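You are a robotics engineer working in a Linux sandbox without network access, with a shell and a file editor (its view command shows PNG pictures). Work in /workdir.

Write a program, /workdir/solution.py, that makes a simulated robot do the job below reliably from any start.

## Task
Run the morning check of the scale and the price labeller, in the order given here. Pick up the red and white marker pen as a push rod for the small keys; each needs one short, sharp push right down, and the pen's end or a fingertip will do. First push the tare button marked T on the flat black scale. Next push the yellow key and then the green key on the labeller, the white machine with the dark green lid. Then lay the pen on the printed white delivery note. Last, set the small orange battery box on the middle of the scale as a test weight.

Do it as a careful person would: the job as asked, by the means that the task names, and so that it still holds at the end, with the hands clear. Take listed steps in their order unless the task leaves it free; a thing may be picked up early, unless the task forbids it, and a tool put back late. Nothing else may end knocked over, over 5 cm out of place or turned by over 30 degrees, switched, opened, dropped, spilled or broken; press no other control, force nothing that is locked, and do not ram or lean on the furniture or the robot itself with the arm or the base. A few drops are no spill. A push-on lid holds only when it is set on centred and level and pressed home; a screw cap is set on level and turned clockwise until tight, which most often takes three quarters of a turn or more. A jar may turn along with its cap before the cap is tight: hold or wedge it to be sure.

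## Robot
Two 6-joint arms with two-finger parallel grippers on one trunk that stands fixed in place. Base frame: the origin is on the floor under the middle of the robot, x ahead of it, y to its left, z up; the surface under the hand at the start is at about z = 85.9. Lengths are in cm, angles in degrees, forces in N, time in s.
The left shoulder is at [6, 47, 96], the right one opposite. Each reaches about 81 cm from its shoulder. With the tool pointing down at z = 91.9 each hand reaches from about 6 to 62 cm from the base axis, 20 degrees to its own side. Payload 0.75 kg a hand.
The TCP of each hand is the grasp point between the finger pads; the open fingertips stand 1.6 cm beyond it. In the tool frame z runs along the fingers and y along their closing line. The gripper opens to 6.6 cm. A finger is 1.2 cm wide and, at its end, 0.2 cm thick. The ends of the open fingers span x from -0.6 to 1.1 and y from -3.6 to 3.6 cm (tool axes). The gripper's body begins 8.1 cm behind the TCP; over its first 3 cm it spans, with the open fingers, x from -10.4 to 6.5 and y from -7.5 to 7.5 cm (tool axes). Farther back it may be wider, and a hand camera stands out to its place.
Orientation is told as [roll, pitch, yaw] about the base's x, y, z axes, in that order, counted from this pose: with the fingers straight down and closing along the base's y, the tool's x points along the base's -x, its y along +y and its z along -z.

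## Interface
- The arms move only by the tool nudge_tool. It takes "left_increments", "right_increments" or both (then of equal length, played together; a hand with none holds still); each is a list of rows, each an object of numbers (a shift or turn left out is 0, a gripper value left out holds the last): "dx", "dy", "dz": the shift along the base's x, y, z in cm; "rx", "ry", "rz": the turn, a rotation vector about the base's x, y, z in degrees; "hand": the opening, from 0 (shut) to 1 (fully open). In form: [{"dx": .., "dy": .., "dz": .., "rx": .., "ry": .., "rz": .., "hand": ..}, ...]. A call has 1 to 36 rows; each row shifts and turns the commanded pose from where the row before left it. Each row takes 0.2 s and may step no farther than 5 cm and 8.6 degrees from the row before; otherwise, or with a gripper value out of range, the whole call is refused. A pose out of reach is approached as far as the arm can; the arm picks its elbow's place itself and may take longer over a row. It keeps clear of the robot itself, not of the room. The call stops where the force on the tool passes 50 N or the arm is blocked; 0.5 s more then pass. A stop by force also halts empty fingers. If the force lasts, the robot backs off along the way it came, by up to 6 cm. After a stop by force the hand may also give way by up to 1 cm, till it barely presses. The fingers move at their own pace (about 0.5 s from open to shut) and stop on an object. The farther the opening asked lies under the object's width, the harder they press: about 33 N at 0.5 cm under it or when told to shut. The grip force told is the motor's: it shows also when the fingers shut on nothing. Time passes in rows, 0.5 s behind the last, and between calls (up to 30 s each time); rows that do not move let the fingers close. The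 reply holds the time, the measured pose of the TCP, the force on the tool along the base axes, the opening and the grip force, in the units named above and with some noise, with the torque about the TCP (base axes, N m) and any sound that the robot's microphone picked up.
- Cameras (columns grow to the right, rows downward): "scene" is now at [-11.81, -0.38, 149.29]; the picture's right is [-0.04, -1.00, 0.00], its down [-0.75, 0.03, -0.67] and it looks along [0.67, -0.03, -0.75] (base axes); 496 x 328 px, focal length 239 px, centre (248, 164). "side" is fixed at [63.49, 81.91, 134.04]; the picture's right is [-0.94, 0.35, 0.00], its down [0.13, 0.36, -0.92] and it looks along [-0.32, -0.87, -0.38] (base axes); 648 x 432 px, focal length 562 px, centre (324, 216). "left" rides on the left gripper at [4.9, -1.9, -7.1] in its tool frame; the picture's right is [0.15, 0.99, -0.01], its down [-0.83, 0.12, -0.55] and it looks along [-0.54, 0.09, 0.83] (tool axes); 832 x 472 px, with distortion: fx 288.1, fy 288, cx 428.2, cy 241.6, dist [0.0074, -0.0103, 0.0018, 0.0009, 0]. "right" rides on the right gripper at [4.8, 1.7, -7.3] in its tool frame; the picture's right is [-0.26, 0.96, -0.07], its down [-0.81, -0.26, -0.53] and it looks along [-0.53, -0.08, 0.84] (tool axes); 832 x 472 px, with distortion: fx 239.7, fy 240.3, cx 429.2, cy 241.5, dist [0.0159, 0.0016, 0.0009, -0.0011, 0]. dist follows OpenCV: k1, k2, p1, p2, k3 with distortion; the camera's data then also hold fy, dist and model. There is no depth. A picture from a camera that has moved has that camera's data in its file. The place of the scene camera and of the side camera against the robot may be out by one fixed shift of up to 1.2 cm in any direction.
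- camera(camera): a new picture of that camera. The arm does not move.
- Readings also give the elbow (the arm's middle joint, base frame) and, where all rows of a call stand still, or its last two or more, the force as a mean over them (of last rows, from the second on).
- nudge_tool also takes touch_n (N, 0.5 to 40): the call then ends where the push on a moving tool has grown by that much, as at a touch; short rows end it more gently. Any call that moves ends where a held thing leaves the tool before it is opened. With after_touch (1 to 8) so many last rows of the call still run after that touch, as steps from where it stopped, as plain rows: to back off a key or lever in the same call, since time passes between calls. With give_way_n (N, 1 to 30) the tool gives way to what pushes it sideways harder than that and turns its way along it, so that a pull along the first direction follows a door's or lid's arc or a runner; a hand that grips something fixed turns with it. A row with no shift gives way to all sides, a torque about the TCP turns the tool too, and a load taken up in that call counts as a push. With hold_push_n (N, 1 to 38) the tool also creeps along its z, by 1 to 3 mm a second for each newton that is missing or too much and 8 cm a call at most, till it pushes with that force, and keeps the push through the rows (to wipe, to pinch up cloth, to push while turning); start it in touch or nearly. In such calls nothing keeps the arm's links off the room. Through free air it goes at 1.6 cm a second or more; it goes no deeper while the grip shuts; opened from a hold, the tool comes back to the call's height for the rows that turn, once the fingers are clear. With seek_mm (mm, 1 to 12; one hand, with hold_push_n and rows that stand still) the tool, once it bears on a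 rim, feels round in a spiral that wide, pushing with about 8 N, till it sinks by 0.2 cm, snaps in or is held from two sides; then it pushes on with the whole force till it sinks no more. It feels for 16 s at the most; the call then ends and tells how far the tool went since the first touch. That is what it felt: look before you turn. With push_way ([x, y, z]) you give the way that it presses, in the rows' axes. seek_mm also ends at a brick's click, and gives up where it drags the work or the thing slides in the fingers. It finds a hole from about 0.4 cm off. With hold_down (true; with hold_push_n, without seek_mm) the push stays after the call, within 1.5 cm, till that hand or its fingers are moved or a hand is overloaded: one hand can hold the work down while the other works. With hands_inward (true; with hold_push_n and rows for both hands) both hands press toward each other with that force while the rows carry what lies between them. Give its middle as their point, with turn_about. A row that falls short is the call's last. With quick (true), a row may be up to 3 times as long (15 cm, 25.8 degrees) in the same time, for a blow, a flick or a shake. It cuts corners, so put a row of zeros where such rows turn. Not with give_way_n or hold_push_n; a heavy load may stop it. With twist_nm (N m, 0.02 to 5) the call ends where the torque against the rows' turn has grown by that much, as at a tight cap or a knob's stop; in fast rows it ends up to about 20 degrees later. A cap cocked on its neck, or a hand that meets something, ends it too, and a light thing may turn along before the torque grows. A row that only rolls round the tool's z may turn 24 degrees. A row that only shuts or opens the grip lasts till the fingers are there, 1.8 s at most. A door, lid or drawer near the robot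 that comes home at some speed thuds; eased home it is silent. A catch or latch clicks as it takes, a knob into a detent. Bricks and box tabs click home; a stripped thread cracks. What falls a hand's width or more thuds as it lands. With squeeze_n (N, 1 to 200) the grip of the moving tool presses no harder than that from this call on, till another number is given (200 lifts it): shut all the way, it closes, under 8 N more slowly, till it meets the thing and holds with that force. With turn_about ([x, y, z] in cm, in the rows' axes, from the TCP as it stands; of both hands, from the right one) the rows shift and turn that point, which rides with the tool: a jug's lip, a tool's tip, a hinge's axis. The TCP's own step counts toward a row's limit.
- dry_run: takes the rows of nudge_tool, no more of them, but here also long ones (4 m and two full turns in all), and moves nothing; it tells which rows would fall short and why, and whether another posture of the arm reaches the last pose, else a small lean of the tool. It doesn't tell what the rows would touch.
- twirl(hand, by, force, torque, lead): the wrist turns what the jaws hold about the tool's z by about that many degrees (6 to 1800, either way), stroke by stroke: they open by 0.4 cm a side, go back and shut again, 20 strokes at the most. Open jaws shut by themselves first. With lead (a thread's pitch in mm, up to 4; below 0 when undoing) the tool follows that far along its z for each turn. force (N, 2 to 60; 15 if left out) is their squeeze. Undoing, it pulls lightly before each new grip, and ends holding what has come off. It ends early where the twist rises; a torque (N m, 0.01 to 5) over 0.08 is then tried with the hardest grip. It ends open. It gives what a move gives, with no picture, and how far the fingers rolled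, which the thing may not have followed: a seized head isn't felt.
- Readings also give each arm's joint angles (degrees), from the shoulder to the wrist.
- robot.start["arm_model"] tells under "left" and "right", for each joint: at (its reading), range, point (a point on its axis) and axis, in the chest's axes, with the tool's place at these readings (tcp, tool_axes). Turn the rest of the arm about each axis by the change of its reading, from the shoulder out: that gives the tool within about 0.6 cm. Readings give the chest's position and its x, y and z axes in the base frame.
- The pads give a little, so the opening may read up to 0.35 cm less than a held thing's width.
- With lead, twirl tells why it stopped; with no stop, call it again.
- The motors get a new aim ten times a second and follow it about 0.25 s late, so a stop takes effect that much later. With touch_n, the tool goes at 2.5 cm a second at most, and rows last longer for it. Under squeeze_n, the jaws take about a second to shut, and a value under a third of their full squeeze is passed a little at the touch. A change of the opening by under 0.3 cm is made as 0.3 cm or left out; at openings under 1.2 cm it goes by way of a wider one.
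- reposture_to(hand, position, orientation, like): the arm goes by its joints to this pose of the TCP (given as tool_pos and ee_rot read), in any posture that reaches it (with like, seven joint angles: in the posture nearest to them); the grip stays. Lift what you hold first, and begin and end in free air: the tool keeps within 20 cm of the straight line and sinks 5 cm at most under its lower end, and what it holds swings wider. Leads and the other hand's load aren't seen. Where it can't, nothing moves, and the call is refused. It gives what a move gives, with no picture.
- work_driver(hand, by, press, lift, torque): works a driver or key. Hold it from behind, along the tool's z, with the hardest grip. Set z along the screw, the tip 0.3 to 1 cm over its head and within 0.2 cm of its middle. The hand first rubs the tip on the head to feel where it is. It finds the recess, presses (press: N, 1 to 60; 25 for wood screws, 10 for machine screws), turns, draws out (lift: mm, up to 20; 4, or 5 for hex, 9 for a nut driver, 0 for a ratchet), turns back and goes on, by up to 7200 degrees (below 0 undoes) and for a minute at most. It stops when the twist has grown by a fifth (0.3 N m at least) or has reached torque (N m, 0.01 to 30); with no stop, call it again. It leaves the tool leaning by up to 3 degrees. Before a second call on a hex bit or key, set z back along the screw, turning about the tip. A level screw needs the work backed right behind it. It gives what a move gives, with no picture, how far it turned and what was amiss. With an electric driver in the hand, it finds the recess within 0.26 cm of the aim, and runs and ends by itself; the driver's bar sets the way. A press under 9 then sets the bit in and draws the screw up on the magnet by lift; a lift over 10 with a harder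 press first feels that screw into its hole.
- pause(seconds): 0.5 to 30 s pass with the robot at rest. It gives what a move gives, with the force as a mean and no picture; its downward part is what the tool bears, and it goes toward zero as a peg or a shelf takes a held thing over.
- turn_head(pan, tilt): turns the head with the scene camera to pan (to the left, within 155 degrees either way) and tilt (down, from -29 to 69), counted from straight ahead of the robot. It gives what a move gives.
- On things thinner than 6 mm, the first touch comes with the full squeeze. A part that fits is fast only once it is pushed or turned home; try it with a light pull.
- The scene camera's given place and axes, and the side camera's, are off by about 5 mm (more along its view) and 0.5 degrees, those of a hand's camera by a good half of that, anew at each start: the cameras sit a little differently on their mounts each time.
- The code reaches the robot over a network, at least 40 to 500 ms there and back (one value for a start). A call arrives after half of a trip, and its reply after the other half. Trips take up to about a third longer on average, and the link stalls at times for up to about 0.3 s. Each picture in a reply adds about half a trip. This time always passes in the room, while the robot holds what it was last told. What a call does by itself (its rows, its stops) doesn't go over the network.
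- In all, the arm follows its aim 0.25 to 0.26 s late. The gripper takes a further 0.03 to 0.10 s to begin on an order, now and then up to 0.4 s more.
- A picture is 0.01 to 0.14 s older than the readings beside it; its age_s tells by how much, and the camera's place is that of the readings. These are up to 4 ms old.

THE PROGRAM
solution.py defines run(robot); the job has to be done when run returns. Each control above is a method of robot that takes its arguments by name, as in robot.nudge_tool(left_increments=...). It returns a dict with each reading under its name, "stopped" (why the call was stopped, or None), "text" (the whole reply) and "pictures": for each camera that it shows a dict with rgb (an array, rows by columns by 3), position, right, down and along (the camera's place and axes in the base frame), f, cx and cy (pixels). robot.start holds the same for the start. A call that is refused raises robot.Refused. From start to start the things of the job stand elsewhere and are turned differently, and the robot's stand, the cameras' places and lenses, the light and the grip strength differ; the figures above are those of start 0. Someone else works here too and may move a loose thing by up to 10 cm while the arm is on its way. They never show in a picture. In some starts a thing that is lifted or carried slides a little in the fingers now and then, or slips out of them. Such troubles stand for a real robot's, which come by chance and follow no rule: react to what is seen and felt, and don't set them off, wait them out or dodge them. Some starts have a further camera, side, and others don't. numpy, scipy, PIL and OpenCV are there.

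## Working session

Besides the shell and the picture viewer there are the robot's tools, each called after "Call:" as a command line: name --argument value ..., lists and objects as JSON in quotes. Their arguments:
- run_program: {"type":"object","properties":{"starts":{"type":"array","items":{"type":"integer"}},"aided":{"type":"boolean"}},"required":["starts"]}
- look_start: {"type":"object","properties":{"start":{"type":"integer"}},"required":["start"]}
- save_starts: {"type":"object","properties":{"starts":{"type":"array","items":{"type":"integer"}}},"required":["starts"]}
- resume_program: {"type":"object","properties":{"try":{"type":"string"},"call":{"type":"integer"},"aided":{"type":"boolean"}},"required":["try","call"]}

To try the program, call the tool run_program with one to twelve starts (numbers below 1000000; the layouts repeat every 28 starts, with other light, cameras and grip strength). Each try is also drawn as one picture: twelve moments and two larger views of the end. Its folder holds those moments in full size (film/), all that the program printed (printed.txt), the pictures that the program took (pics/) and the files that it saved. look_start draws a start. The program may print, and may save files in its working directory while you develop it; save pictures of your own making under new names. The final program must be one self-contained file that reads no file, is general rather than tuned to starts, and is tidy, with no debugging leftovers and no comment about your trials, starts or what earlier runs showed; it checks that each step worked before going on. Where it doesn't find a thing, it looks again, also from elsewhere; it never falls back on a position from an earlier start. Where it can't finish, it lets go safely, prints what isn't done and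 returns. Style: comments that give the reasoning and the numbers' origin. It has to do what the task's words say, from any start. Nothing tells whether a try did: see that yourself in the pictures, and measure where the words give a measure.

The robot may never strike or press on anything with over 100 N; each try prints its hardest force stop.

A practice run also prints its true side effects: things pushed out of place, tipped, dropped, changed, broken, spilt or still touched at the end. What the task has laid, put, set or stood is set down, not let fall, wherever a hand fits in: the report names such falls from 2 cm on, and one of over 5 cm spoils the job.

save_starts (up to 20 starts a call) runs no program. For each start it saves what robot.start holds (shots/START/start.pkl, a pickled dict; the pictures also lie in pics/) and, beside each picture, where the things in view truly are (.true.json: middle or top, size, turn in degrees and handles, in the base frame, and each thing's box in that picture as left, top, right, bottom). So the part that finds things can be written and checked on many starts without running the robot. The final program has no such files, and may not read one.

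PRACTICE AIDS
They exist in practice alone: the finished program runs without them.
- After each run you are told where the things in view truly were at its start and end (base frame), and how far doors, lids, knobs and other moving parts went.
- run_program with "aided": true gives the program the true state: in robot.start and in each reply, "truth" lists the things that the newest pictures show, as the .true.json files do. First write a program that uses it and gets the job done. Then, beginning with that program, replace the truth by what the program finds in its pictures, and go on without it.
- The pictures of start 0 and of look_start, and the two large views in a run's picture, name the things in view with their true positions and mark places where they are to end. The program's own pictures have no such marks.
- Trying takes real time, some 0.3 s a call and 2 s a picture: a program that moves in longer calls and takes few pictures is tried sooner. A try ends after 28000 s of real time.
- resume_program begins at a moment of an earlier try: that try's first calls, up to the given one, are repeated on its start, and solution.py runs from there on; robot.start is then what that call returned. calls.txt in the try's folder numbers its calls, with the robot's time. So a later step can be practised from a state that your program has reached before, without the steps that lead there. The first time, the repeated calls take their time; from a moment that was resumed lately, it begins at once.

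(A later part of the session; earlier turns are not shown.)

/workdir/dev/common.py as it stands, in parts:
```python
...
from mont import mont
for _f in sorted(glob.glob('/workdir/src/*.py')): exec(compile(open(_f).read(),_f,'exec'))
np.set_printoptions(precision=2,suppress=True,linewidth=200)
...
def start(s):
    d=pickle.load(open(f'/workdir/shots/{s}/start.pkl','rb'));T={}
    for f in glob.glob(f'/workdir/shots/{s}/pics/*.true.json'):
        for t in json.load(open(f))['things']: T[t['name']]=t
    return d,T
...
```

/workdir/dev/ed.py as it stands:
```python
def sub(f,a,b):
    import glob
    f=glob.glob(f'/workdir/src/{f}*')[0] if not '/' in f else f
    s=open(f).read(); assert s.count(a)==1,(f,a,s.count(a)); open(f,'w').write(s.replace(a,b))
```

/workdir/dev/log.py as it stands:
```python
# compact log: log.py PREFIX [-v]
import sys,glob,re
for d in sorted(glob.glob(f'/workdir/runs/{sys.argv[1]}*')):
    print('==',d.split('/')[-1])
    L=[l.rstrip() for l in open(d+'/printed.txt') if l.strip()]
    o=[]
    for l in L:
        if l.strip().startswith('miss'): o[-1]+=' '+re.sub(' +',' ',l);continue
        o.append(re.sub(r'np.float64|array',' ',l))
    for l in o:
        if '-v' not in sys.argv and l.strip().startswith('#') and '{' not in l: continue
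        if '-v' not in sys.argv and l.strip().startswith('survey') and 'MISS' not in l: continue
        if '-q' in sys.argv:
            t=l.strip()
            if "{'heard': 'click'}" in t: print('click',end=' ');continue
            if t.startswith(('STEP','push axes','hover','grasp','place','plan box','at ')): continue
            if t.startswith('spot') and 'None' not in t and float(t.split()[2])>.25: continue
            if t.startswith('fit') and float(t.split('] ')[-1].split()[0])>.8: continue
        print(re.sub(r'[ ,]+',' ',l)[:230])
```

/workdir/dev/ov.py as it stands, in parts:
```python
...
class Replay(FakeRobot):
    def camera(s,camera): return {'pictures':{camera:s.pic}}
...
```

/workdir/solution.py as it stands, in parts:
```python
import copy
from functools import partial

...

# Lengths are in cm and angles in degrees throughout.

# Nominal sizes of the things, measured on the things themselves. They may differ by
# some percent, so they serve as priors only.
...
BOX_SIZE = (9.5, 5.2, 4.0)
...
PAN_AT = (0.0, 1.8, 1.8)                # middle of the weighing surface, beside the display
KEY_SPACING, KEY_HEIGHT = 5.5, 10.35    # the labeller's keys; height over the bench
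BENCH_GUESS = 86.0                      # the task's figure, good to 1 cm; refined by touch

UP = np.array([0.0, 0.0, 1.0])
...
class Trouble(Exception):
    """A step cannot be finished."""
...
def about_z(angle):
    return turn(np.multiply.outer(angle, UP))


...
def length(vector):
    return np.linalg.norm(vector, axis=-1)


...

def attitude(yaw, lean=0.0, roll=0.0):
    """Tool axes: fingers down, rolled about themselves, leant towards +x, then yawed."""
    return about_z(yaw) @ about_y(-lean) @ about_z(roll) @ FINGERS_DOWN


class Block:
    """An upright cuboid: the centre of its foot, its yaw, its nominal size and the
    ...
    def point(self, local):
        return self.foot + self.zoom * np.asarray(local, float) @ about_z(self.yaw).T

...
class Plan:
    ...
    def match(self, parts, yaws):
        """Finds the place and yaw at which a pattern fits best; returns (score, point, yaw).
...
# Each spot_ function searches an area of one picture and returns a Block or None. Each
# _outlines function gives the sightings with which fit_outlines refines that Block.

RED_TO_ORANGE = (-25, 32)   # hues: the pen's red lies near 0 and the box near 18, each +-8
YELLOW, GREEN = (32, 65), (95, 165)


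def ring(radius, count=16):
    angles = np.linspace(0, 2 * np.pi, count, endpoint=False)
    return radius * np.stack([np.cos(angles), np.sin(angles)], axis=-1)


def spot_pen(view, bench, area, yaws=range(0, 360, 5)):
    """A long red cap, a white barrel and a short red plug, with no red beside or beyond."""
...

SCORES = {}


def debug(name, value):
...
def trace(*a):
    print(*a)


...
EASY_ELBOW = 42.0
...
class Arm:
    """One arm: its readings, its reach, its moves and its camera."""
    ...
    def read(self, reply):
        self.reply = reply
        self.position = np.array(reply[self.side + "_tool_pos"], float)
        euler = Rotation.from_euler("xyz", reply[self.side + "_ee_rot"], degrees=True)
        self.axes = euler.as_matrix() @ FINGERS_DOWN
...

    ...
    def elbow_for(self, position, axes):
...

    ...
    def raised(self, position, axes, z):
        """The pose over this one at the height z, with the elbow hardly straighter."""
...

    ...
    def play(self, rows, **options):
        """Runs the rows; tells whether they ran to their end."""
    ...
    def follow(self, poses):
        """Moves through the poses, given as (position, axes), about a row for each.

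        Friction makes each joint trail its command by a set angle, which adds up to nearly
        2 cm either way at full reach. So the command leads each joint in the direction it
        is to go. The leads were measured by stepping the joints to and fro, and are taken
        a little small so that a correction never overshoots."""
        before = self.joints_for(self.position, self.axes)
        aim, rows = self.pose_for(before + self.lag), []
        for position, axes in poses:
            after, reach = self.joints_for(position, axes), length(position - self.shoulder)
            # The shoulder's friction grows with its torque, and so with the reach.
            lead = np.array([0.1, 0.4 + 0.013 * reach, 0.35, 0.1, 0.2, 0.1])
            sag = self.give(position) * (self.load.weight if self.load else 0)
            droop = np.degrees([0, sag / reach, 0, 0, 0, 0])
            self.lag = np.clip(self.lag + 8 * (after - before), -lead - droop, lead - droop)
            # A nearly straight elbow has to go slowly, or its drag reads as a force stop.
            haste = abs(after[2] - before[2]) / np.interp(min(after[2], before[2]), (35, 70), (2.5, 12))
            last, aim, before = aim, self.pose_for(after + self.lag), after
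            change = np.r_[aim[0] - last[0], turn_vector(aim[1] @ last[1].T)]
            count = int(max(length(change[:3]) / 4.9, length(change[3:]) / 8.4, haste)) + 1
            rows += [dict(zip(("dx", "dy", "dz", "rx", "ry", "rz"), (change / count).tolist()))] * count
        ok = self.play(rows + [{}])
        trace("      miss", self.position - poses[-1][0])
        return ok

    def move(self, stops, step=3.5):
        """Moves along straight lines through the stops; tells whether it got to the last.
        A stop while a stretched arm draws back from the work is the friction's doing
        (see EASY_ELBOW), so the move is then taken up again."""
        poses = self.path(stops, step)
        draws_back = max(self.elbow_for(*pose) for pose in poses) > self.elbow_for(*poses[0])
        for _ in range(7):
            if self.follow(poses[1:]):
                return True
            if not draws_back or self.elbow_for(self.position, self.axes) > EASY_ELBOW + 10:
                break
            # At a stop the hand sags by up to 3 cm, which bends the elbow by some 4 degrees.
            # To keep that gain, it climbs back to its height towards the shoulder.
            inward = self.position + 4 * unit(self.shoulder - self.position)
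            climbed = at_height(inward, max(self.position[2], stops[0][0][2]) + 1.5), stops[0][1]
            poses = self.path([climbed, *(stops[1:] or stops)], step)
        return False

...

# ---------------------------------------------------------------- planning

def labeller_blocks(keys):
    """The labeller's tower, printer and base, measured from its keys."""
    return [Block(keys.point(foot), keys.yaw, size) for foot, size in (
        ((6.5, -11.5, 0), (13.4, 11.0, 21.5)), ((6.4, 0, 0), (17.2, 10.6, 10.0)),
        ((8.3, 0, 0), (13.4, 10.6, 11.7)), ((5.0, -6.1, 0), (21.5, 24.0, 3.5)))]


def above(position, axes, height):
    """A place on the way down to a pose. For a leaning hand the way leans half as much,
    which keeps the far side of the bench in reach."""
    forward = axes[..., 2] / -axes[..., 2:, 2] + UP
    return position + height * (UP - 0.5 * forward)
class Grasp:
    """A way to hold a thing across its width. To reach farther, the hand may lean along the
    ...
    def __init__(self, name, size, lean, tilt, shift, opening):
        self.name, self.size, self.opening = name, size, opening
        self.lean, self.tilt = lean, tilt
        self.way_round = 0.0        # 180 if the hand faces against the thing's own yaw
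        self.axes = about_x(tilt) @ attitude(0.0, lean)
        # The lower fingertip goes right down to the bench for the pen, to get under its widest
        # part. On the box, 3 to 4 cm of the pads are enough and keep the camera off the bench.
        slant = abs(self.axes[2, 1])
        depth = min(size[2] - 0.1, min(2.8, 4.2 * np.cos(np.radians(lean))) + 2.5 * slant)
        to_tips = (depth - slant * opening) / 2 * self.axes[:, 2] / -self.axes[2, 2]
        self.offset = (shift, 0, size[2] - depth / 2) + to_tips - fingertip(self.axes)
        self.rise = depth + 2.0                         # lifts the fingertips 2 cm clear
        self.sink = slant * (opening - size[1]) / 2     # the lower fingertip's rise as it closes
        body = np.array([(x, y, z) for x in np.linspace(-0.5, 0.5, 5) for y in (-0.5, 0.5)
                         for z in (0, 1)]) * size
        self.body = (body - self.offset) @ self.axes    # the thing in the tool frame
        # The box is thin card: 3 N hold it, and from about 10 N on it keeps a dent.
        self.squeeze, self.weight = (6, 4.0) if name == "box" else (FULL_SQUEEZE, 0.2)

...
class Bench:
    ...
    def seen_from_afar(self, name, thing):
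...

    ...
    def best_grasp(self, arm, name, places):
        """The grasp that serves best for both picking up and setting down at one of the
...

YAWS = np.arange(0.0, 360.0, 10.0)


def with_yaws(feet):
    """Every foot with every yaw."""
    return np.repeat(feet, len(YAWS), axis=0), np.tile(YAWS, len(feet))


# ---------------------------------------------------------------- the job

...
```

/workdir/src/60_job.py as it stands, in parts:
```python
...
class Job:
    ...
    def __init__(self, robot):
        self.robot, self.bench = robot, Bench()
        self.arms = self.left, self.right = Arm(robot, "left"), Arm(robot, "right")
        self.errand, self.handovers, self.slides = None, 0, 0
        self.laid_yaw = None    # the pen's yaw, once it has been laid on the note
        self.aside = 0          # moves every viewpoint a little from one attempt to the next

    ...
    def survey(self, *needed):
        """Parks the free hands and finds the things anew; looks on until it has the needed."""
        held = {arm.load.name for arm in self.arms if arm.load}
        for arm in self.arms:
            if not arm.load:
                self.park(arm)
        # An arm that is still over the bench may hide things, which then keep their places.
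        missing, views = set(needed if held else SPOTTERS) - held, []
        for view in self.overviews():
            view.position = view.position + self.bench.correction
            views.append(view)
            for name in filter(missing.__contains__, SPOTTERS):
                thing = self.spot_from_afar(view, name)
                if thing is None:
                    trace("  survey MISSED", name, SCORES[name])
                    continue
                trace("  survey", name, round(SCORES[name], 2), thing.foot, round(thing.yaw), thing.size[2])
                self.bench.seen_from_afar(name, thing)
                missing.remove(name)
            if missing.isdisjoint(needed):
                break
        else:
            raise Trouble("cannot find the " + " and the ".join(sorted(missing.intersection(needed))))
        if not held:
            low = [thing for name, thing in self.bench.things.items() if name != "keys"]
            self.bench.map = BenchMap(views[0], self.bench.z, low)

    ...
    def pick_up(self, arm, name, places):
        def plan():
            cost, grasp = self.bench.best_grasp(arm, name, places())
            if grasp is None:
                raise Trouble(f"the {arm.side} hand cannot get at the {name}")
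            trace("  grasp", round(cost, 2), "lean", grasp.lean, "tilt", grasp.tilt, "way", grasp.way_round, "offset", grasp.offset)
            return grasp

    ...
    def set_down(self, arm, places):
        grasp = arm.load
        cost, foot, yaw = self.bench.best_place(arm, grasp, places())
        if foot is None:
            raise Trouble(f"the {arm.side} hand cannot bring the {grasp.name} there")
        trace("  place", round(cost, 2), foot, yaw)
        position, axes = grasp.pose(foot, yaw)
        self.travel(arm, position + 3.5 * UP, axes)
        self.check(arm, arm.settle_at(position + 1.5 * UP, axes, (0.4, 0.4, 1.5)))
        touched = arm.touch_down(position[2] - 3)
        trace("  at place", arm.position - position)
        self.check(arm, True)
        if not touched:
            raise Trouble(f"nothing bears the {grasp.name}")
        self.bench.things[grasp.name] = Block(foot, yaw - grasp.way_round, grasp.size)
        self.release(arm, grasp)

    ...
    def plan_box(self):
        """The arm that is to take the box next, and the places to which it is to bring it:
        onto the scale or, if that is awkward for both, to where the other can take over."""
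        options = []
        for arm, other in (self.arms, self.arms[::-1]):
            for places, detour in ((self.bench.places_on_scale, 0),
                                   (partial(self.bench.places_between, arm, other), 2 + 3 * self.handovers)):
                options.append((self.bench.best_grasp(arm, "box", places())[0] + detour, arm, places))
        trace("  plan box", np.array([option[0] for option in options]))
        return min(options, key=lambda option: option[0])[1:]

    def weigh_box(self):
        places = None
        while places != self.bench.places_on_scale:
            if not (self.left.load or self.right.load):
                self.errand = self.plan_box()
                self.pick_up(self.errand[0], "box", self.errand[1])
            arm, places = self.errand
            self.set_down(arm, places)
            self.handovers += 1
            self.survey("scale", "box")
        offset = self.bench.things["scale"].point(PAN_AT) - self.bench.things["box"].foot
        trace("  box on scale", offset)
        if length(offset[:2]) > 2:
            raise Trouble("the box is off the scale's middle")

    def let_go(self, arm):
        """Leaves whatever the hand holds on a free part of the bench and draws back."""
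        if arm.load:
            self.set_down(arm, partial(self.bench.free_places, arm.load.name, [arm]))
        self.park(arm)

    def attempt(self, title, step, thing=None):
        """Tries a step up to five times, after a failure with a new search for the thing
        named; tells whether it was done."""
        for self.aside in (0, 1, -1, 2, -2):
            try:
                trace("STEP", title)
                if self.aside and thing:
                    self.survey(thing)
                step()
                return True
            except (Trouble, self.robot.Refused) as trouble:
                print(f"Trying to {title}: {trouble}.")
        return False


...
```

Call:
run_program --starts '[197,123,225,253]'

```text
start 197: the program ran to its end; ended at 256 s after 116 calls; force stops 2, the hardest at 50 N; side effects: none; picture: runs/028_start197/film.png
truly, at the start (base frame, cm): marker pen middle [43.7, 31.7, 87.0], turned 28.0 degrees; kitchen scale tare button middle [51.0, -30.2, 88.0], slid to -0.0 (shut 0.0, open 0.2); clear key middle [64.8, -23.9, 96.3], slid to -0.0 (shut 0.0, open 0.2); print key middle [65.4, -18.4, 96.3], slid to -0.0 (shut 0.0, open 0.2); delivery note middle [49.0, 13.1, 86.1], turned 3.0 degrees; battery box middle [55.3, -5.1, 88.1], turned 135.0 degrees; kitchen scale pan top [45.0, -20.0, 87.9], turned 3.0 degrees; kitchen scale middle [45.0, -21.8, 87.0], turned 3.0 degrees; price labeller middle [69.2, -27.9, 96.9], turned -97.0 degrees
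truly, at the end (base frame, cm): marker pen middle [49.3, 13.3, 87.0], turned -32.0 degrees; kitchen scale tare button middle [51.0, -30.1, 88.0], slid to -0.0 (shut 0.0, open 0.2); clear key middle [64.8, -23.9, 96.3], slid to -0.0 (shut 0.0, open 0.2); print key middle [65.4, -18.4, 96.3], slid to -0.0 (shut 0.0, open 0.2); delivery note middle [49.0, 13.0, 86.1], turned 3.0 degrees; battery box middle [44.9, -20.4, 89.9]; kitchen scale pan top [44.9, -20.1, 87.9], turned 3.0 degrees; kitchen scale middle [45.0, -21.8, 87.0], turned 3.0 degrees; right bench drawer middle [42.7, -41.0, 74.2], slid to 0.0 (shut 0.0, open 33.0)
truly, parts that move: kitchen scale tare button slides from 0 (shut) to 2 (open) mm: -0 at the start, -0 to -0 on the way, -0 at the end; clear key slides from 0 (shut) to 2 (open) mm: -0 at the start, -0 to -0 on the way, -0 at the end; print key slides from 0 (shut) to 2 (open) mm: -0 at the start, -0 to -0 on the way, -0 at the end; right bench drawer slides from 0 (shut) to 330 (open) mm: 0 at the start, 0 to 0 on the way, 0 at the end; left bench drawer slides from 0 (shut) to 330 (open) mm: 0 at the start, 0 to 0 on the way, 0 at the end; labeller roll lid turns from 0 (shut) to 105 (open) degrees: -0 at the start, -0 to -0 on the way, -0 at the end

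start 123: the program ran to its end; ended at 167 s after 90 calls; force stops 0; side effects: none; picture: runs/028_start123/film.png
truly, at the start (base frame, cm): marker pen middle [43.6, 25.9, 86.9], turned -60.0 degrees; kitchen scale tare button middle [51.6, -29.1, 87.9], slid to -0.0 (shut 0.0, open 0.2); clear key middle [64.4, -21.0, 96.1], slid to -0.0 (shut 0.0, open 0.2); print key middle [65.0, -15.5, 96.1], slid to -0.0 (shut 0.0, open 0.2); delivery note middle [60.0, 20.3, 86.0], turned -103.0 degrees; battery box middle [57.8, 2.2, 88.0], turned -159.0 degrees; kitchen scale pan top [45.7, -18.9, 87.8], turned 2.0 degrees; kitchen scale middle [45.8, -20.7, 86.9], turned 2.0 degrees; price labeller middle [68.9, -25.0, 96.7], turned -96.0 degrees; right bench drawer middle [42.6, -38.4, 74.0], slid to 0.0 (shut 0.0, open 33.0)
truly, at the end (base frame, cm): marker pen middle [60.4, 20.2, 86.9], turned -60.0 degrees; clear key middle [64.4, -21.0, 96.1], slid to -0.0 (shut 0.0, open 0.2); print key middle [65.0, -15.5, 96.1], slid to -0.0 (shut 0.0, open 0.2); delivery note middle [60.2, 20.6, 86.0], turned -103.0 degrees; battery box middle [46.3, -19.3, 89.8]; kitchen scale pan top [45.7, -18.9, 87.8], turned 2.0 degrees; kitchen scale middle [45.8, -20.7, 86.9], turned 2.0 degrees; right bench drawer middle [42.6, -38.4, 74.0], slid to 0.0 (shut 0.0, open 33.0)
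truly, parts that move: kitchen scale tare button slides from 0 (shut) to 2 (open) mm: -0 at the start, -0 to -0 on the way, -0 at the end; clear key slides from 0 (shut) to 2 (open) mm: -0 at the start, -0 to -0 on the way, -0 at the end; print key slides from 0 (shut) to 2 (open) mm: -0 at the start, -0 to -0 on the way, -0 at the end; right bench drawer slides from 0 (shut) to 330 (open) mm: 0 at the start, 0 to 0 on the way, 0 at the end; left bench drawer slides from 0 (shut) to 330 (open) mm: 0 at the start, 0 to 0 on the way, 0 at the end; labeller roll lid turns from 0 (shut) to 105 (open) degrees: -0 at the start, -0 to -0 on the way, -0 at the end

start 225: the program ran to its end; ended at 208 s after 116 calls; force stops 2, the hardest at 50 N; side effects: none; picture: runs/028_start225/film.png
truly, at the start (base frame, cm): marker pen middle [43.7, 31.7, 87.0], turned 28.0 degrees; kitchen scale tare button middle [50.9, -30.2, 88.0], slid to -0.0 (shut 0.0, open 0.2); clear key middle [64.7, -23.9, 96.3], slid to -0.0 (shut 0.0, open 0.2); print key middle [65.4, -18.5, 96.3], slid to -0.0 (shut 0.0, open 0.2); delivery note middle [49.0, 13.0, 86.1], turned 3.0 degrees; battery box middle [55.3, -5.1, 88.1], turned 135.0 degrees; kitchen scale pan top [45.0, -20.0, 87.9], turned 3.0 degrees; kitchen scale middle [45.0, -21.8, 87.0], turned 3.0 degrees; price labeller middle [69.2, -28.0, 96.9], turned -97.0 degrees
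truly, at the end (base frame, cm): marker pen middle [49.3, 12.6, 87.1], turned -33.0 degrees; kitchen scale tare button middle [51.0, -30.2, 88.0], slid to -0.0 (shut 0.0, open 0.2); clear key middle [64.7, -23.9, 96.3], slid to -0.0 (shut 0.0, open 0.2); print key middle [65.4, -18.5, 96.3], slid to -0.0 (shut 0.0, open 0.2); delivery note middle [48.5, 11.8, 86.1], turned 3.0 degrees; battery box middle [44.9, -20.4, 89.9]; kitchen scale pan top [44.9, -20.1, 87.9], turned 3.0 degrees; kitchen scale middle [45.0, -21.9, 87.0], turned 3.0 degrees; right bench drawer middle [42.7, -41.0, 74.2], slid to 0.0 (shut 0.0, open 33.0)
truly, parts that move: kitchen scale tare button slides from 0 (shut) to 2 (open) mm: -0 at the start, -0 to -0 on the way, -0 at the end; clear key slides from 0 (shut) to 2 (open) mm: -0 at the start, -0 to -0 on the way, -0 at the end; print key slides from 0 (shut) to 2 (open) mm: -0 at the start, -0 to -0 on the way, -0 at the end; right bench drawer slides from 0 (shut) to 330 (open) mm: 0 at the start, 0 to 0 on the way, 0 at the end; left bench drawer slides from 0 (shut) to 330 (open) mm: 0 at the start, 0 to 0 on the way, 0 at the end; labeller roll lid turns from 0 (shut) to 105 (open) degrees: -0 at the start, -0 to -0 on the way, -0 at the end

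start 253: the program ran to its end; ended at 239 s after 116 calls; force stops 2, the hardest at 50 N; side effects: none; picture: runs/028_start253/film.png
truly, at the start (base frame, cm): marker pen middle [43.7, 31.7, 87.0], turned 28.0 degrees; kitchen scale tare button middle [50.9, -30.2, 88.0], slid to -0.0 (shut 0.0, open 0.2); clear key middle [64.7, -23.9, 96.3], slid to -0.0 (shut 0.0, open 0.2); print key middle [65.4, -18.5, 96.3], slid to -0.0 (shut 0.0, open 0.2); delivery note middle [49.0, 13.0, 86.1], turned 3.0 degrees; battery box middle [55.3, -5.1, 88.1], turned 135.0 degrees; kitchen scale pan top [45.0, -20.0, 87.9], turned 3.0 degrees; kitchen scale middle [45.0, -21.8, 87.0], turned 3.0 degrees; right bench drawer middle [42.7, -41.0, 74.2], slid to 0.0 (shut 0.0, open 33.0)
truly, at the end (base frame, cm): marker pen middle [49.8, 12.6, 87.0], turned -34.0 degrees; kitchen scale tare button middle [51.4, -29.9, 88.0], slid to -0.0 (shut 0.0, open 0.2); clear key middle [64.7, -23.9, 96.3], slid to -0.0 (shut 0.0, open 0.2); print key middle [65.4, -18.5, 96.3], slid to -0.0 (shut 0.0, open 0.2); delivery note middle [48.5, 12.0, 86.1], turned 2.0 degrees; battery box middle [45.4, -20.2, 89.9]; kitchen scale pan top [45.1, -20.0, 87.9], turned 4.0 degrees; kitchen scale middle [45.3, -21.8, 87.0], turned 4.0 degrees; right bench drawer middle [42.7, -41.0, 74.2], slid to 0.0 (shut 0.0, open 33.0)
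truly, parts that move: kitchen scale tare button slides from 0 (shut) to 2 (open) mm: -0 at the start, -0 to -0 on the way, -0 at the end; clear key slides from 0 (shut) to 2 (open) mm: -0 at the start, -0 to -0 on the way, -0 at the end; print key slides from 0 (shut) to 2 (open) mm: -0 at the start, -0 to -0 on the way, -0 at the end; right bench drawer slides from 0 (shut) to 330 (open) mm: 0 at the start, 0 to 0 on the way, 0 at the end; left bench drawer slides from 0 (shut) to 330 (open) mm: 0 at the start, 0 to 0 on the way, 0 at the end; labeller roll lid turns from 0 (shut) to 105 (open) degrees: -0 at the start, -0 to -0 on the way, -0 at the end
```

```bash
cd /workdir && python dev/log.py 028 -q | cut -c1-200
```

```text
== 028_start123
click click click  pen on note [ 0.47 0.49 -0. ]
 box on scale [ 0.29 0.38 -0. ]
 pen on note [ 0.3 0.25 -0. ]
The morning check is done.
== 028_start197
click click click  pen on note [ 0.2 0.01 -0. ]
 #77 t173.9 L 18 [56.21 -5.01 91.17] [0.1 -52.3 -45.0] F [-16.3 18.0 -3.9] w 4.51 4.1 move<travel {'stopped': 'stopped in row 3 (left hand): the force on the tool passed its limit at 50 N (the reading
 #78 t175.6 L 21 [55.11 -4.04 90.35] [0.3 -51.7 -45.1] F [-16.6 18.4 -2.8] w 4.51 3.7 move<travel {'stopped': 'stopped in row 4 (left hand): the force on the tool passed its limit at 50 N (the reading
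 box on scale [ 0.34 0.31 -0. ]
 pen on note [ 0.61 0.35 -0. ]
The morning check is done.
== 028_start225
click click click  pen on note [ 0.15 0.98 -0. ]
 #76 t140.1 L 18 [55.32 -4.92 92.05] [0.1 -49.8 -48.0] F [-11.1 12.9 -3.2] w 4.6 3.6 move<travel {'stopped': 'stopped in row 5 (left hand): the force on the tool passed its limit at 50 N (the readings
 #77 t141.5 L 22 [54.61 -4.42 90.1] [0.4 -48.5 -47.8] F [-18.6 18.3 -2.3] w 4.52 5.4 move<travel {'stopped': 'stopped in row 4 (left hand): the force on the tool passed its limit at 50 N (the readings
 box on scale [ 0.42 0.23 -0. ]
 pen on note [ 0.67 1.63 -0. ]
The morning check is done.
== 028_start253
click click click  pen on note [ 1.29 0.36 -0. ]
 #77 t161.1 L 18 [56.16 -4.94 90.82] [-0.5 -51.9 -44.5] F [0.1 1.4 -0.2] w 4.42 6.5 move<travel {'stopped': 'stopped in row 4 (left hand): the force on the tool passed its limit at 50 N (the readings 
 #78 t162.7 L 21 [55.05 -4.11 89.97] [0.0 -51.5 -44.5] F [-17.0 17.7 -2.1] w 4.42 5.6 move<travel {'stopped': 'stopped in row 4 (left hand): the force on the tool passed its limit at 50 N (the reading
 box on scale [ 0.08 0.23 -0. ]
 pen on note [ 2.39 -0.27 0. ]
The morning check is done.
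```

```bash
cd /workdir && cat > dev/exp6.py <<'EOF'
def run(robot):
    robot.start['pictures']=robot.camera(camera='left')['pictures']
    Arm.calibrate=lambda *a:None
    arm=Arm(robot,'left')
    arm.load=Grasp('box',np.array(BOX_SIZE),55,0,0,6.6)
    arm.lag=np.array([0,-2.5,0,0,0,0])
    p,a=arm.position.copy(),arm.axes.copy()
    for k in range(4):
        print('TEST',arm.elbow_for(arm.position,arm.axes))
        end=(np.array([40.,-2,93.5]),about_z(-10)@a)
        z=max(93.5,arm.position[2])
        print(arm.move([arm.raised(arm.position,arm.axes,z),arm.raised(*end,z),end],2.5))
        arm.move([(p+np.array([.2,-.2,0])*k+UP,a)],2.0)
EOF
cat src/*.py dev/exp6.py dev/debug.py > solution.py
```

```text
(no output)
```

Call:
resume_program --try "025_start197" --call 83

```text
start 197: the program ran to its end; ended at 258 s after 21 calls; force stops 14, the hardest at 50 N; side effects: battery box is still touched; picture: runs/029_start197/film.png
truly, at the start (base frame, cm): marker pen middle [43.7, 31.7, 87.0], turned 28.0 degrees; kitchen scale tare button middle [51.0, -30.2, 88.0], slid to -0.0 (shut 0.0, open 0.2); clear key middle [64.8, -23.9, 96.3], slid to -0.0 (shut 0.0, open 0.2); print key middle [65.4, -18.4, 96.3], slid to -0.0 (shut 0.0, open 0.2); delivery note middle [49.0, 13.1, 86.1], turned 3.0 degrees; battery box middle [55.3, -5.1, 88.1], turned 135.0 degrees; kitchen scale pan top [45.0, -20.0, 87.9], turned 3.0 degrees; kitchen scale middle [45.0, -21.8, 87.0], turned 3.0 degrees; price labeller middle [69.2, -27.9, 96.9], turned -97.0 degrees
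truly, at the end (base frame, cm): marker pen middle [49.4, 13.4, 87.0], turned -32.0 degrees; kitchen scale tare button middle [51.1, -30.1, 88.0], slid to -0.0 (shut 0.0, open 0.2); clear key middle [64.8, -23.9, 96.3], slid to -0.0 (shut 0.0, open 0.2); print key middle [65.4, -18.4, 96.3], slid to -0.0 (shut 0.0, open 0.2); delivery note middle [49.0, 13.0, 86.1], turned 3.0 degrees; battery box middle [63.7, -3.5, 91.9]; kitchen scale pan top [45.0, -20.0, 87.9], turned 3.0 degrees; boxed bulb middle [78.6, 7.0, 91.9], turned -138.0 degrees; labeller roll lid middle [73.6, -22.4, 96.7], turned to -0.0 degrees (shut 0.0, open 105.0); kitchen scale middle [45.1, -21.8, 87.0], turned 3.0 degrees; price labeller middle [69.2, -27.9, 96.9], turned -97.0 degrees; fabric softener pouch middle [99.3, 18.5, 104.3], turned -72.0 degrees; left bench drawer middle [51.4, 34.5, 74.2], slid to 0.0 (shut 0.0, open 33.0); right bench drawer middle [42.7, -41.0, 74.2], slid to 0.0 (shut 0.0, open 33.0)
truly, parts that move: kitchen scale tare button slides from 0 (shut) to 2 (open) mm: -0 at the start, -0 to -0 on the way, -0 at the end; clear key slides from 0 (shut) to 2 (open) mm: -0 at the start, -0 to -0 on the way, -0 at the end; print key slides from 0 (shut) to 2 (open) mm: -0 at the start, -0 to -0 on the way, -0 at the end; labeller roll lid turns from 0 (shut) to 105 (open) degrees: -0 at the start, -0 to -0 on the way, -0 at the end; left bench drawer slides from 0 (shut) to 330 (open) mm: 0 at the start, 0 to 0 on the way, 0 at the end; right bench drawer slides from 0 (shut) to 330 (open) mm: 0 at the start, 0 to 0 on the way, 0 at the end
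```

```bash
cd /workdir && ./mk; python dev/log.py 029 -v | head -70 | cut -c1-150
```

```text
== 029_start197
 #1 pic v001 left
TEST 28.175881381929408
 #2 t206.1 L 20 [62.87 -2.18 92.03] [0.7 -58.0 -39.0] F [-21.2 18.4 -3.0] w 4.61 4.4 move {'stopped': 'stopped in row 4 (left hand): the force on the 
 #3 t208.0 L 19 [61.9 -1.23 90.26] [0.2 -56.0 -38.6] F [-22.3 19.6 -1.8] w 4.59 3.1 move {'stopped': 'stopped in row 5 (left hand): the force on the t
 #4 t210.1 L 16 [60.55 0.0 90.46] [0.2 -55.8 -38.7] F [-19.7 17.2 -1.8] w 4.59 3.5 move {'stopped': 'stopped in row 6 (left hand): the force on the to
 #5 t213.9 L 14 [40.38 -1.85 93.4] [1.1 -59.2 -49.5] F [10.6 -13.2 -10.3] w 4.59 3.4 move miss [ 0.38 0.15 -0.1 ]
True
 #6 t218.7 L 19 [62.99 -2.38 93.4] [-0.5 -58.6 -38.0] F [-26.2 22.9 -2.6] w 4.59 3.6 move miss [-0.29 -0.24 -0.74]
TEST 27.373178010454584
 #7 t220.7 L 20 [62.09 -2.05 90.15] [-0.5 -55.6 -38.1] F [-23.5 20.8 -2.2] w 4.57 3.1 move {'stopped': 'stopped in row 5 (left hand): the force on the
 #8 t222.9 L 18 [60.52 -0.56 90.36] [-0.2 -55.3 -38.2] F [-19.9 18.4 -0.6] w 4.57 3.7 move {'stopped': 'stopped in row 7 (left hand): the force on the
 #9 t225.0 L 14 [57.7 1.54 90.0] [0.1 -54.7 -38.7] F [-15.2 14.5 -0.4] w 4.51 4.2 move {'stopped': 'stopped in row 6 (left hand): the force on the too
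False
 #10 t228.3 L 12 [63.78 -2.5 93.19] [-0.4 -58.6 -37.6] F [-26.7 24.6 -2.7] w 4.51 4.3 move miss [ 0.3 -0.16 -0.95]
TEST 21.60173140292914
 #11 t230.3 L 22 [63.67 -2.41 90.84] [0.1 -58.8 -38.0] F [-20.5 17.7 -4.1] w 4.51 3.9 move {'stopped': 'stopped in row 5 (left hand): the force on the
 #12 t232.2 L 20 [62.87 -1.7 90.47] [0.4 -58.6 -38.3] F [-21.7 21.5 -0.8] w 4.51 4.4 move {'stopped': 'stopped in row 5 (left hand): the force on the 
 #13 t234.5 L 18 [61.13 -0.33 90.42] [-0.7 -57.9 -37.4] F [-18.2 16.9 -0.5] w 4.51 3.8 move {'stopped': 'stopped in row 7 (left hand): the force on th
 #14 t236.5 L 14 [58.23 1.91 90.38] [-0.2 -57.8 -38.2] F [-12.1 13.0 0.5] w 4.49 3.7 move {'stopped': 'stopped in row 6 (left hand): the force on the 
False
 #15 t240.2 L 14 [64.12 -2.48 92.84] [-0.3 -58.1 -37.9] F [-26.3 23.9 -3.2] w 4.49 3.5 move miss [ 0.44 0.06 -1.3 ]
TEST 18.28767208645723
 #16 t242.1 L 24 [63.97 -2.38 90.25] [0.1 -58.2 -38.2] F [-14.8 15.4 -4.3] w 4.49 4.2 move {'stopped': 'stopped in row 5 (left hand): the force on the
 #17 t244.1 L 23 [63.24 -1.75 90.28] [-0.1 -57.8 -37.7] F [-23.4 22.6 -0.7] w 4.49 4.1 move {'stopped': 'stopped in row 6 (left hand): the force on th
 #18 t246.3 L 19 [62.03 -0.78 90.32] [-0.7 -57.2 -37.6] F [-20.0 18.8 -1.4] w 4.49 4.0 move {'stopped': 'stopped in row 7 (left hand): the force on th
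 #19 t248.5 L 16 [60.1 0.76 90.36] [-0.5 -57.3 -37.5] F [-16.8 17.0 -1.5] w 4.49 3.9 move {'stopped': 'stopped in row 7 (left hand): the force on the 
 #20 t252.1 L 13 [40.29 -2.07 93.01] [0.3 -58.9 -48.5] F [11.2 -14.4 -10.5] w 4.49 4.0 move miss [ 0.29 -0.07 -0.49]
True
 #21 t257.8 L 23 [63.67 -2.75 93.57] [0.4 -58.6 -38.9] F [-27.2 22.8 -2.7] w 4.49 4.2 move miss [-0.21 -0.01 -0.57]
```

```bash
cd /workdir && cat > /tmp/e.py <<'EOF'
exec(open('dev/ed.py').read())
sub('40','''        draws_back = max(self.elbow_for(*pose) for pose in poses) > self.elbow_for(*poses[0])
''','')
sub('40','''            if not draws_back or self.elbow_for(self.position, self.axes) > EASY_ELBOW + 10:
''','''            elbows = [self.elbow_for(*pose) for pose in poses]
            if elbows[0] >= min(EASY_ELBOW + 10, max(elbows)):
''')
EOF
python /tmp/e.py; cat src/*.py dev/exp6.py dev/debug.py > solution.py
```

```text
(no output)
```

Call:
resume_program --try "025_start197" --call 83

```text
start 197: the program ran to its end; ended at 266 s after 22 calls; force stops 13, the hardest at 50 N; side effects: battery box is still touched; picture: runs/030_start197/film.png
truly, at the start (base frame, cm): marker pen middle [43.7, 31.7, 87.0], turned 28.0 degrees; kitchen scale tare button middle [51.0, -30.2, 88.0], slid to -0.0 (shut 0.0, open 0.2); clear key middle [64.8, -23.9, 96.3], slid to -0.0 (shut 0.0, open 0.2); print key middle [65.4, -18.4, 96.3], slid to -0.0 (shut 0.0, open 0.2); delivery note middle [49.0, 13.1, 86.1], turned 3.0 degrees; battery box middle [55.3, -5.1, 88.1], turned 135.0 degrees; kitchen scale pan top [45.0, -20.0, 87.9], turned 3.0 degrees; kitchen scale middle [45.0, -21.8, 87.0], turned 3.0 degrees; price labeller middle [69.2, -27.9, 96.9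], turned -97.0 degrees
truly, at the end (base frame, cm): marker pen middle [49.4, 13.4, 87.0], turned -32.0 degrees; kitchen scale tare button middle [51.1, -30.1, 88.0], slid to -0.0 (shut 0.0, open 0.2); clear key middle [64.8, -23.9, 96.3], slid to -0.0 (shut 0.0, open 0.2); print key middle [65.4, -18.4, 96.3], slid to -0.0 (shut 0.0, open 0.2); delivery note middle [49.0, 13.0, 86.1], turned 3.0 degrees; battery box middle [63.8, -3.6, 91.7]; kitchen scale pan top [45.0, -20.0, 87.9], turned 3.0 degrees; boxed bulb middle [78.6, 7.0, 91.9], turned -138.0 degrees; labeller roll lid middle [73.6, -22.4, 96.7], turned to -0.0 degrees (shut 0.0, open 105.0); kitchen scale middle [45.1, -21.8, 87.0], turned 3.0 degrees; price labeller middle [69.2, -27.9, 96.9], turned -97.0 degrees; fabric softener pouch middle [99.3, 18.5, 104.3], turned -72.0 degrees; left bench drawer middle [51.4, 34.5, 74.2], slid to 0.0 (shut 0.0, open 33.0); right bench drawer middle [42.7, -41.0, 74.2], slid to 0.0 (shut 0.0, open 33.0)
truly, parts that move: kitchen scale tare button slides from 0 (shut) to 2 (open) mm: -0 at the start, -0 to -0 on the way, -0 at the end; clear key slides from 0 (shut) to 2 (open) mm: -0 at the start, -0 to -0 on the way, -0 at the end; print key slides from 0 (shut) to 2 (open) mm: -0 at the start, -0 to -0 on the way, -0 at the end; labeller roll lid turns from 0 (shut) to 105 (open) degrees: -0 at the start, -0 to -0 on the way, -0 at the end; left bench drawer slides from 0 (shut) to 330 (open) mm: 0 at the start, 0 to 0 on the way, 0 at the end; right bench drawer slides from 0 (shut) to 330 (open) mm: 0 at the start, 0 to 0 on the way, 0 at the end
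```

```bash
cd /workdir && ./mk; python dev/log.py 030 -v | head -70 | cut -c1-100
```

```text
== 030_start197
 #1 pic v001 left
TEST 28.175881381929408
 #2 t206.1 L 20 [62.87 -2.18 92.03] [0.7 -58.0 -39.0] F [-21.2 18.4 -3.0] w 4.61 4.4 move {'stopped'
 #3 t208.0 L 19 [61.9 -1.23 90.26] [0.2 -56.0 -38.6] F [-22.3 19.6 -1.8] w 4.59 3.1 move {'stopped':
 #4 t210.1 L 16 [60.55 0.0 90.46] [0.2 -55.8 -38.7] F [-19.7 17.2 -1.8] w 4.59 3.5 move {'stopped': 
 #5 t213.9 L 14 [40.38 -1.85 93.4] [1.1 -59.2 -49.5] F [10.6 -13.2 -10.3] w 4.59 3.4 move miss [ 0.3
True
 #6 t218.7 L 19 [62.99 -2.38 93.4] [-0.5 -58.6 -38.0] F [-26.2 22.9 -2.6] w 4.59 3.6 move miss [-0.2
TEST 27.373178010454584
 #7 t220.7 L 20 [62.09 -2.05 90.15] [-0.4 -55.6 -38.1] F [-23.5 20.8 -2.2] w 4.57 3.1 move {'stopped
 #8 t222.9 L 18 [60.7 -0.78 90.23] [-0.5 -55.2 -38.0] F [-21.0 19.4 -0.7] w 4.57 3.7 move {'stopped'
 #9 t224.9 L 14 [58.5 0.97 90.23] [-0.3 -54.8 -38.0] F [-16.5 14.9 -0.6] w 4.51 4.3 move {'stopped':
 #10 t228.2 L 12 [40.17 -2.26 93.29] [0.6 -59.3 -49.0] F [11.3 -14.1 -10.1] w 4.51 3.8 move miss [ 0
True
 #11 t233.5 L 21 [63.65 -2.11 93.47] [0.2 -58.4 -38.6] F [-27.1 23.4 -3.4] w 4.51 4.6 move miss [ 0.
TEST 24.225326075224743
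 #12 t235.5 L 22 [62.73 -1.83 90.3] [0.1 -55.9 -38.3] F [-24.5 22.6 -1.2] w 4.51 4.4 move {'stopped'
 #13 t237.7 L 19 [61.37 -0.6 90.21] [0.2 -55.2 -38.4] F [-21.4 18.7 -1.3] w 4.51 3.6 move {'stopped'
 #14 t239.7 L 15 [59.42 1.1 90.52] [0.4 -54.8 -38.7] F [-16.7 15.5 -1.9] w 4.51 3.8 move {'stopped':
 #15 t243.1 L 12 [40.13 -2.08 92.98] [0.8 -58.6 -49.3] F [10.5 -14.8 -10.9] w 4.51 4.0 move miss [ 0
True
 #16 t248.3 L 21 [63.85 -2.56 93.39] [0.2 -58.9 -38.3] F [-24.8 23.8 -2.8] w 4.51 4.3 move miss [ 0.
TEST 21.06956101580021
 #17 t250.1 L 22 [63.61 -2.51 90.54] [-0.4 -59.3 -37.7] F [-21.5 18.7 -2.7] w 4.49 4.3 move {'stoppe
 #18 t252.1 L 20 [62.86 -1.88 90.36] [-0.4 -58.4 -37.7] F [-23.0 20.5 -0.9] w 4.49 4.8 move {'stoppe
 #19 t254.5 L 18 [61.16 -0.53 90.24] [0.0 -58.0 -38.1] F [-20.0 17.5 -1.1] w 4.49 4.4 move {'stopped
 #20 t256.6 L 14 [58.47 1.73 90.16] [0.0 -58.2 -38.0] F [-11.7 15.7 2.1] w 4.49 3.5 move {'stopped':
 #21 t260.0 L 12 [40.43 -2.06 93.31] [-0.4 -59.0 -47.9] F [10.5 -12.6 -11.3] w 4.49 4.2 move miss [ 
True
 #22 t265.5 L 23 [63.77 -2.8 93.4] [-0.1 -58.8 -38.6] F [-27.5 23.7 -4.4] w 4.49 3.6 move miss [-0.1
```

```bash
cd /workdir && cat > /tmp/e.py <<'EOF'
exec(open('dev/ed.py').read())
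sub('10','''import copy
''','''"""The morning check of the scale and the price labeller.

The left hand picks up the marker pen. The keys lie beyond that hand's reach, so it keeps
the pen while the right hand's shut fingertips push T, yellow and green; a key's click tells
that it went right down. The left hand then lays the pen on the delivery note, and the
battery box goes onto the middle of the scale, by way of the bench if neither arm reaches both.

The scene camera finds everything roughly and checks the results. A hand's camera finds each
thing again just before it is touched. Things are set down by touch.

Lengths are in cm, angles in degrees and forces in N throughout.
"""

import copy
''')
sub('10','''# Lengths are in cm and angles in degrees throughout.

''','')
sub('10',"# the task's figure, good to 1 cm; refined by touch","# the task's figure, good to 1 cm; refined from near")
sub('30','''def ring(radius, count=16):
    angles = np.linspace(0, 2 * np.pi, count, endpoint=False)
    return radius * np.stack([np.cos(angles), np.sin(angles)], axis=-1)


''','')
sub('10','''def attitude(yaw''','''def ring(radius, count=16):
    angles = np.linspace(0, 2 * np.pi, count, endpoint=False)
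    return radius * np.stack([np.cos(angles), np.sin(angles)], axis=-1)


def attitude(yaw''')
sub('30','''# _outlines function gives the sightings with which fit_outlines refines that Block.
''','''# _outlines function gives the sightings with which fit_outlines refines that Block.
# The patterns' rectangles are the things' own measures. A score is a product of several
# shares, so even a good one is well under 1; each limit is about half of a good score.
''')
sub('40','''        ok = self.play(rows + [{}])
        trace("      miss", self.position - poses[-1][0])
        return ok
''','''        return self.play(rows + [{}])
''')
sub('50','''

YAWS = np.arange(0.0, 360.0, 10.0)


def with_yaws(feet):
    """Every foot with every yaw."""
    return np.repeat(feet, len(YAWS), axis=0), np.tile(YAWS, len(feet))
''','')
sub('50','''planning

def labeller_blocks''','''planning
# Grasps, places and attitudes are chosen by cost. Each term of a cost is scaled so that 1
# means "noticeably worse than the ideal"; what cannot be done costs infinitely much.

YAWS = np.arange(0.0, 360.0, 10.0)


def with_yaws(feet):
    """Every foot with every yaw."""
    return np.repeat(feet, len(YAWS), axis=0), np.tile(YAWS, len(feet))


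def labeller_blocks''')
sub('50','''        self.lean, self.tilt = lean, tilt
''','''        self.lean, self.tilt = lean, tilt   # DEV
''')
sub('60','''            cost, grasp = self.bench.best_grasp(arm, name, places())''','''            _, grasp = self.bench.best_grasp(arm, name, places())''')
sub('60','''trace("  grasp", round(cost, 2)''','''trace("  grasp", round(_, 2)''')
sub('60','''        cost, foot, yaw = self.bench.best_place''','''        _, foot, yaw = self.bench.best_place''')
sub('60','''trace("  place", round(cost, 2)''','''trace("  place", round(_, 2)''')
sub('60','''                if thing is None:
                    trace("  survey MISSED", name, SCORES[name])
                    continue
                trace("  survey", name, round(SCORES[name], 2), thing.foot, round(thing.yaw), thing.size[2])
                self.bench.seen_from_afar(name, thing)
                missing.remove(name)
''','''                trace("  survey", name, round(SCORES[name], 2), *((thing.foot, round(thing.yaw), thing.size[2]) if thing else ["MISSED"]))
                if thing:
                    self.bench.seen_from_afar(name, thing)
                    missing.remove(name)
''')
s=open('src/60_job.py').read()
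a=s.index('    def weigh_box'); b=s.index('    def let_go')
s=s[:a]+'''    def weigh_box(self):
        for _ in range(2):
            if not (self.left.load or self.right.load):
                if self.box_on_scale():
                    return
                self.errand = arm, places = self.plan_box()
                self.pick_up(arm, "box", places)
            self.set_down(*self.errand)
            self.carries += 1
            self.survey("scale", "box")
        if not self.box_on_scale():
            raise Trouble("the box is not on the scale's middle")

    def box_on_scale(self):
        offset = self.bench.things["scale"].point(PAN_AT) - self.bench.things["box"].foot
        trace("  box on scale", offset)
        return length(offset[:2]) < 2       # the scene camera tells this to about 1 cm

'''+s[b:]
open('src/60_job.py','w').write(s)
sub('60','''        self.errand, self.handovers, self.slides = None, 0, 0
''','''        self.errand = None      # the arm that carries the box, and where it is to bring it
        self.carries = 0        # how often the box has been set down
        self.slides = 0         # how often it has slid in the fingers
''')
sub('60','2 + 3 * self.handovers','2 + 3 * self.carries')
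sub('60','''            except (Trouble, self.robot.Refused) as trouble:
''','''            # The last two can come from a picture that shows too little to fit anything to.
            except (Trouble, self.robot.Refused, ValueError, cv2.error) as trouble:
''')
EOF
python /tmp/e.py
cat > mkfinal <<'EOF'
#!/usr/bin/env python3
import glob,re,ast
s=''.join(open(f).read() for f in sorted(glob.glob('/workdir/src/*.py')))
a=s.index('\n\nSCORES = {}'); b=s.index('    print(*a)\n')+len('    print(*a)\n')
s=s[:a]+s[b:]
s=''.join(l for l in s.splitlines(True) if not re.match(r'\s*(trace|debug)\(',l) and '# DEV' not in l)
ast.parse(s); assert 'SCORES' not in s and 'trace' not in s and 'debug' not in s
open('/workdir/solution.py','w').write(s)
print(len(s.splitlines()),'lines; longest',max(map(len,s.splitlines())))
EOF
chmod +x mkfinal; ./mkfinal; python -m pyflakes solution.py; awk 'length>100' solution.py | wc -l; ./mk
```

```text
1432 lines; longest 114
27
python3.13: No module named pyflakes
```

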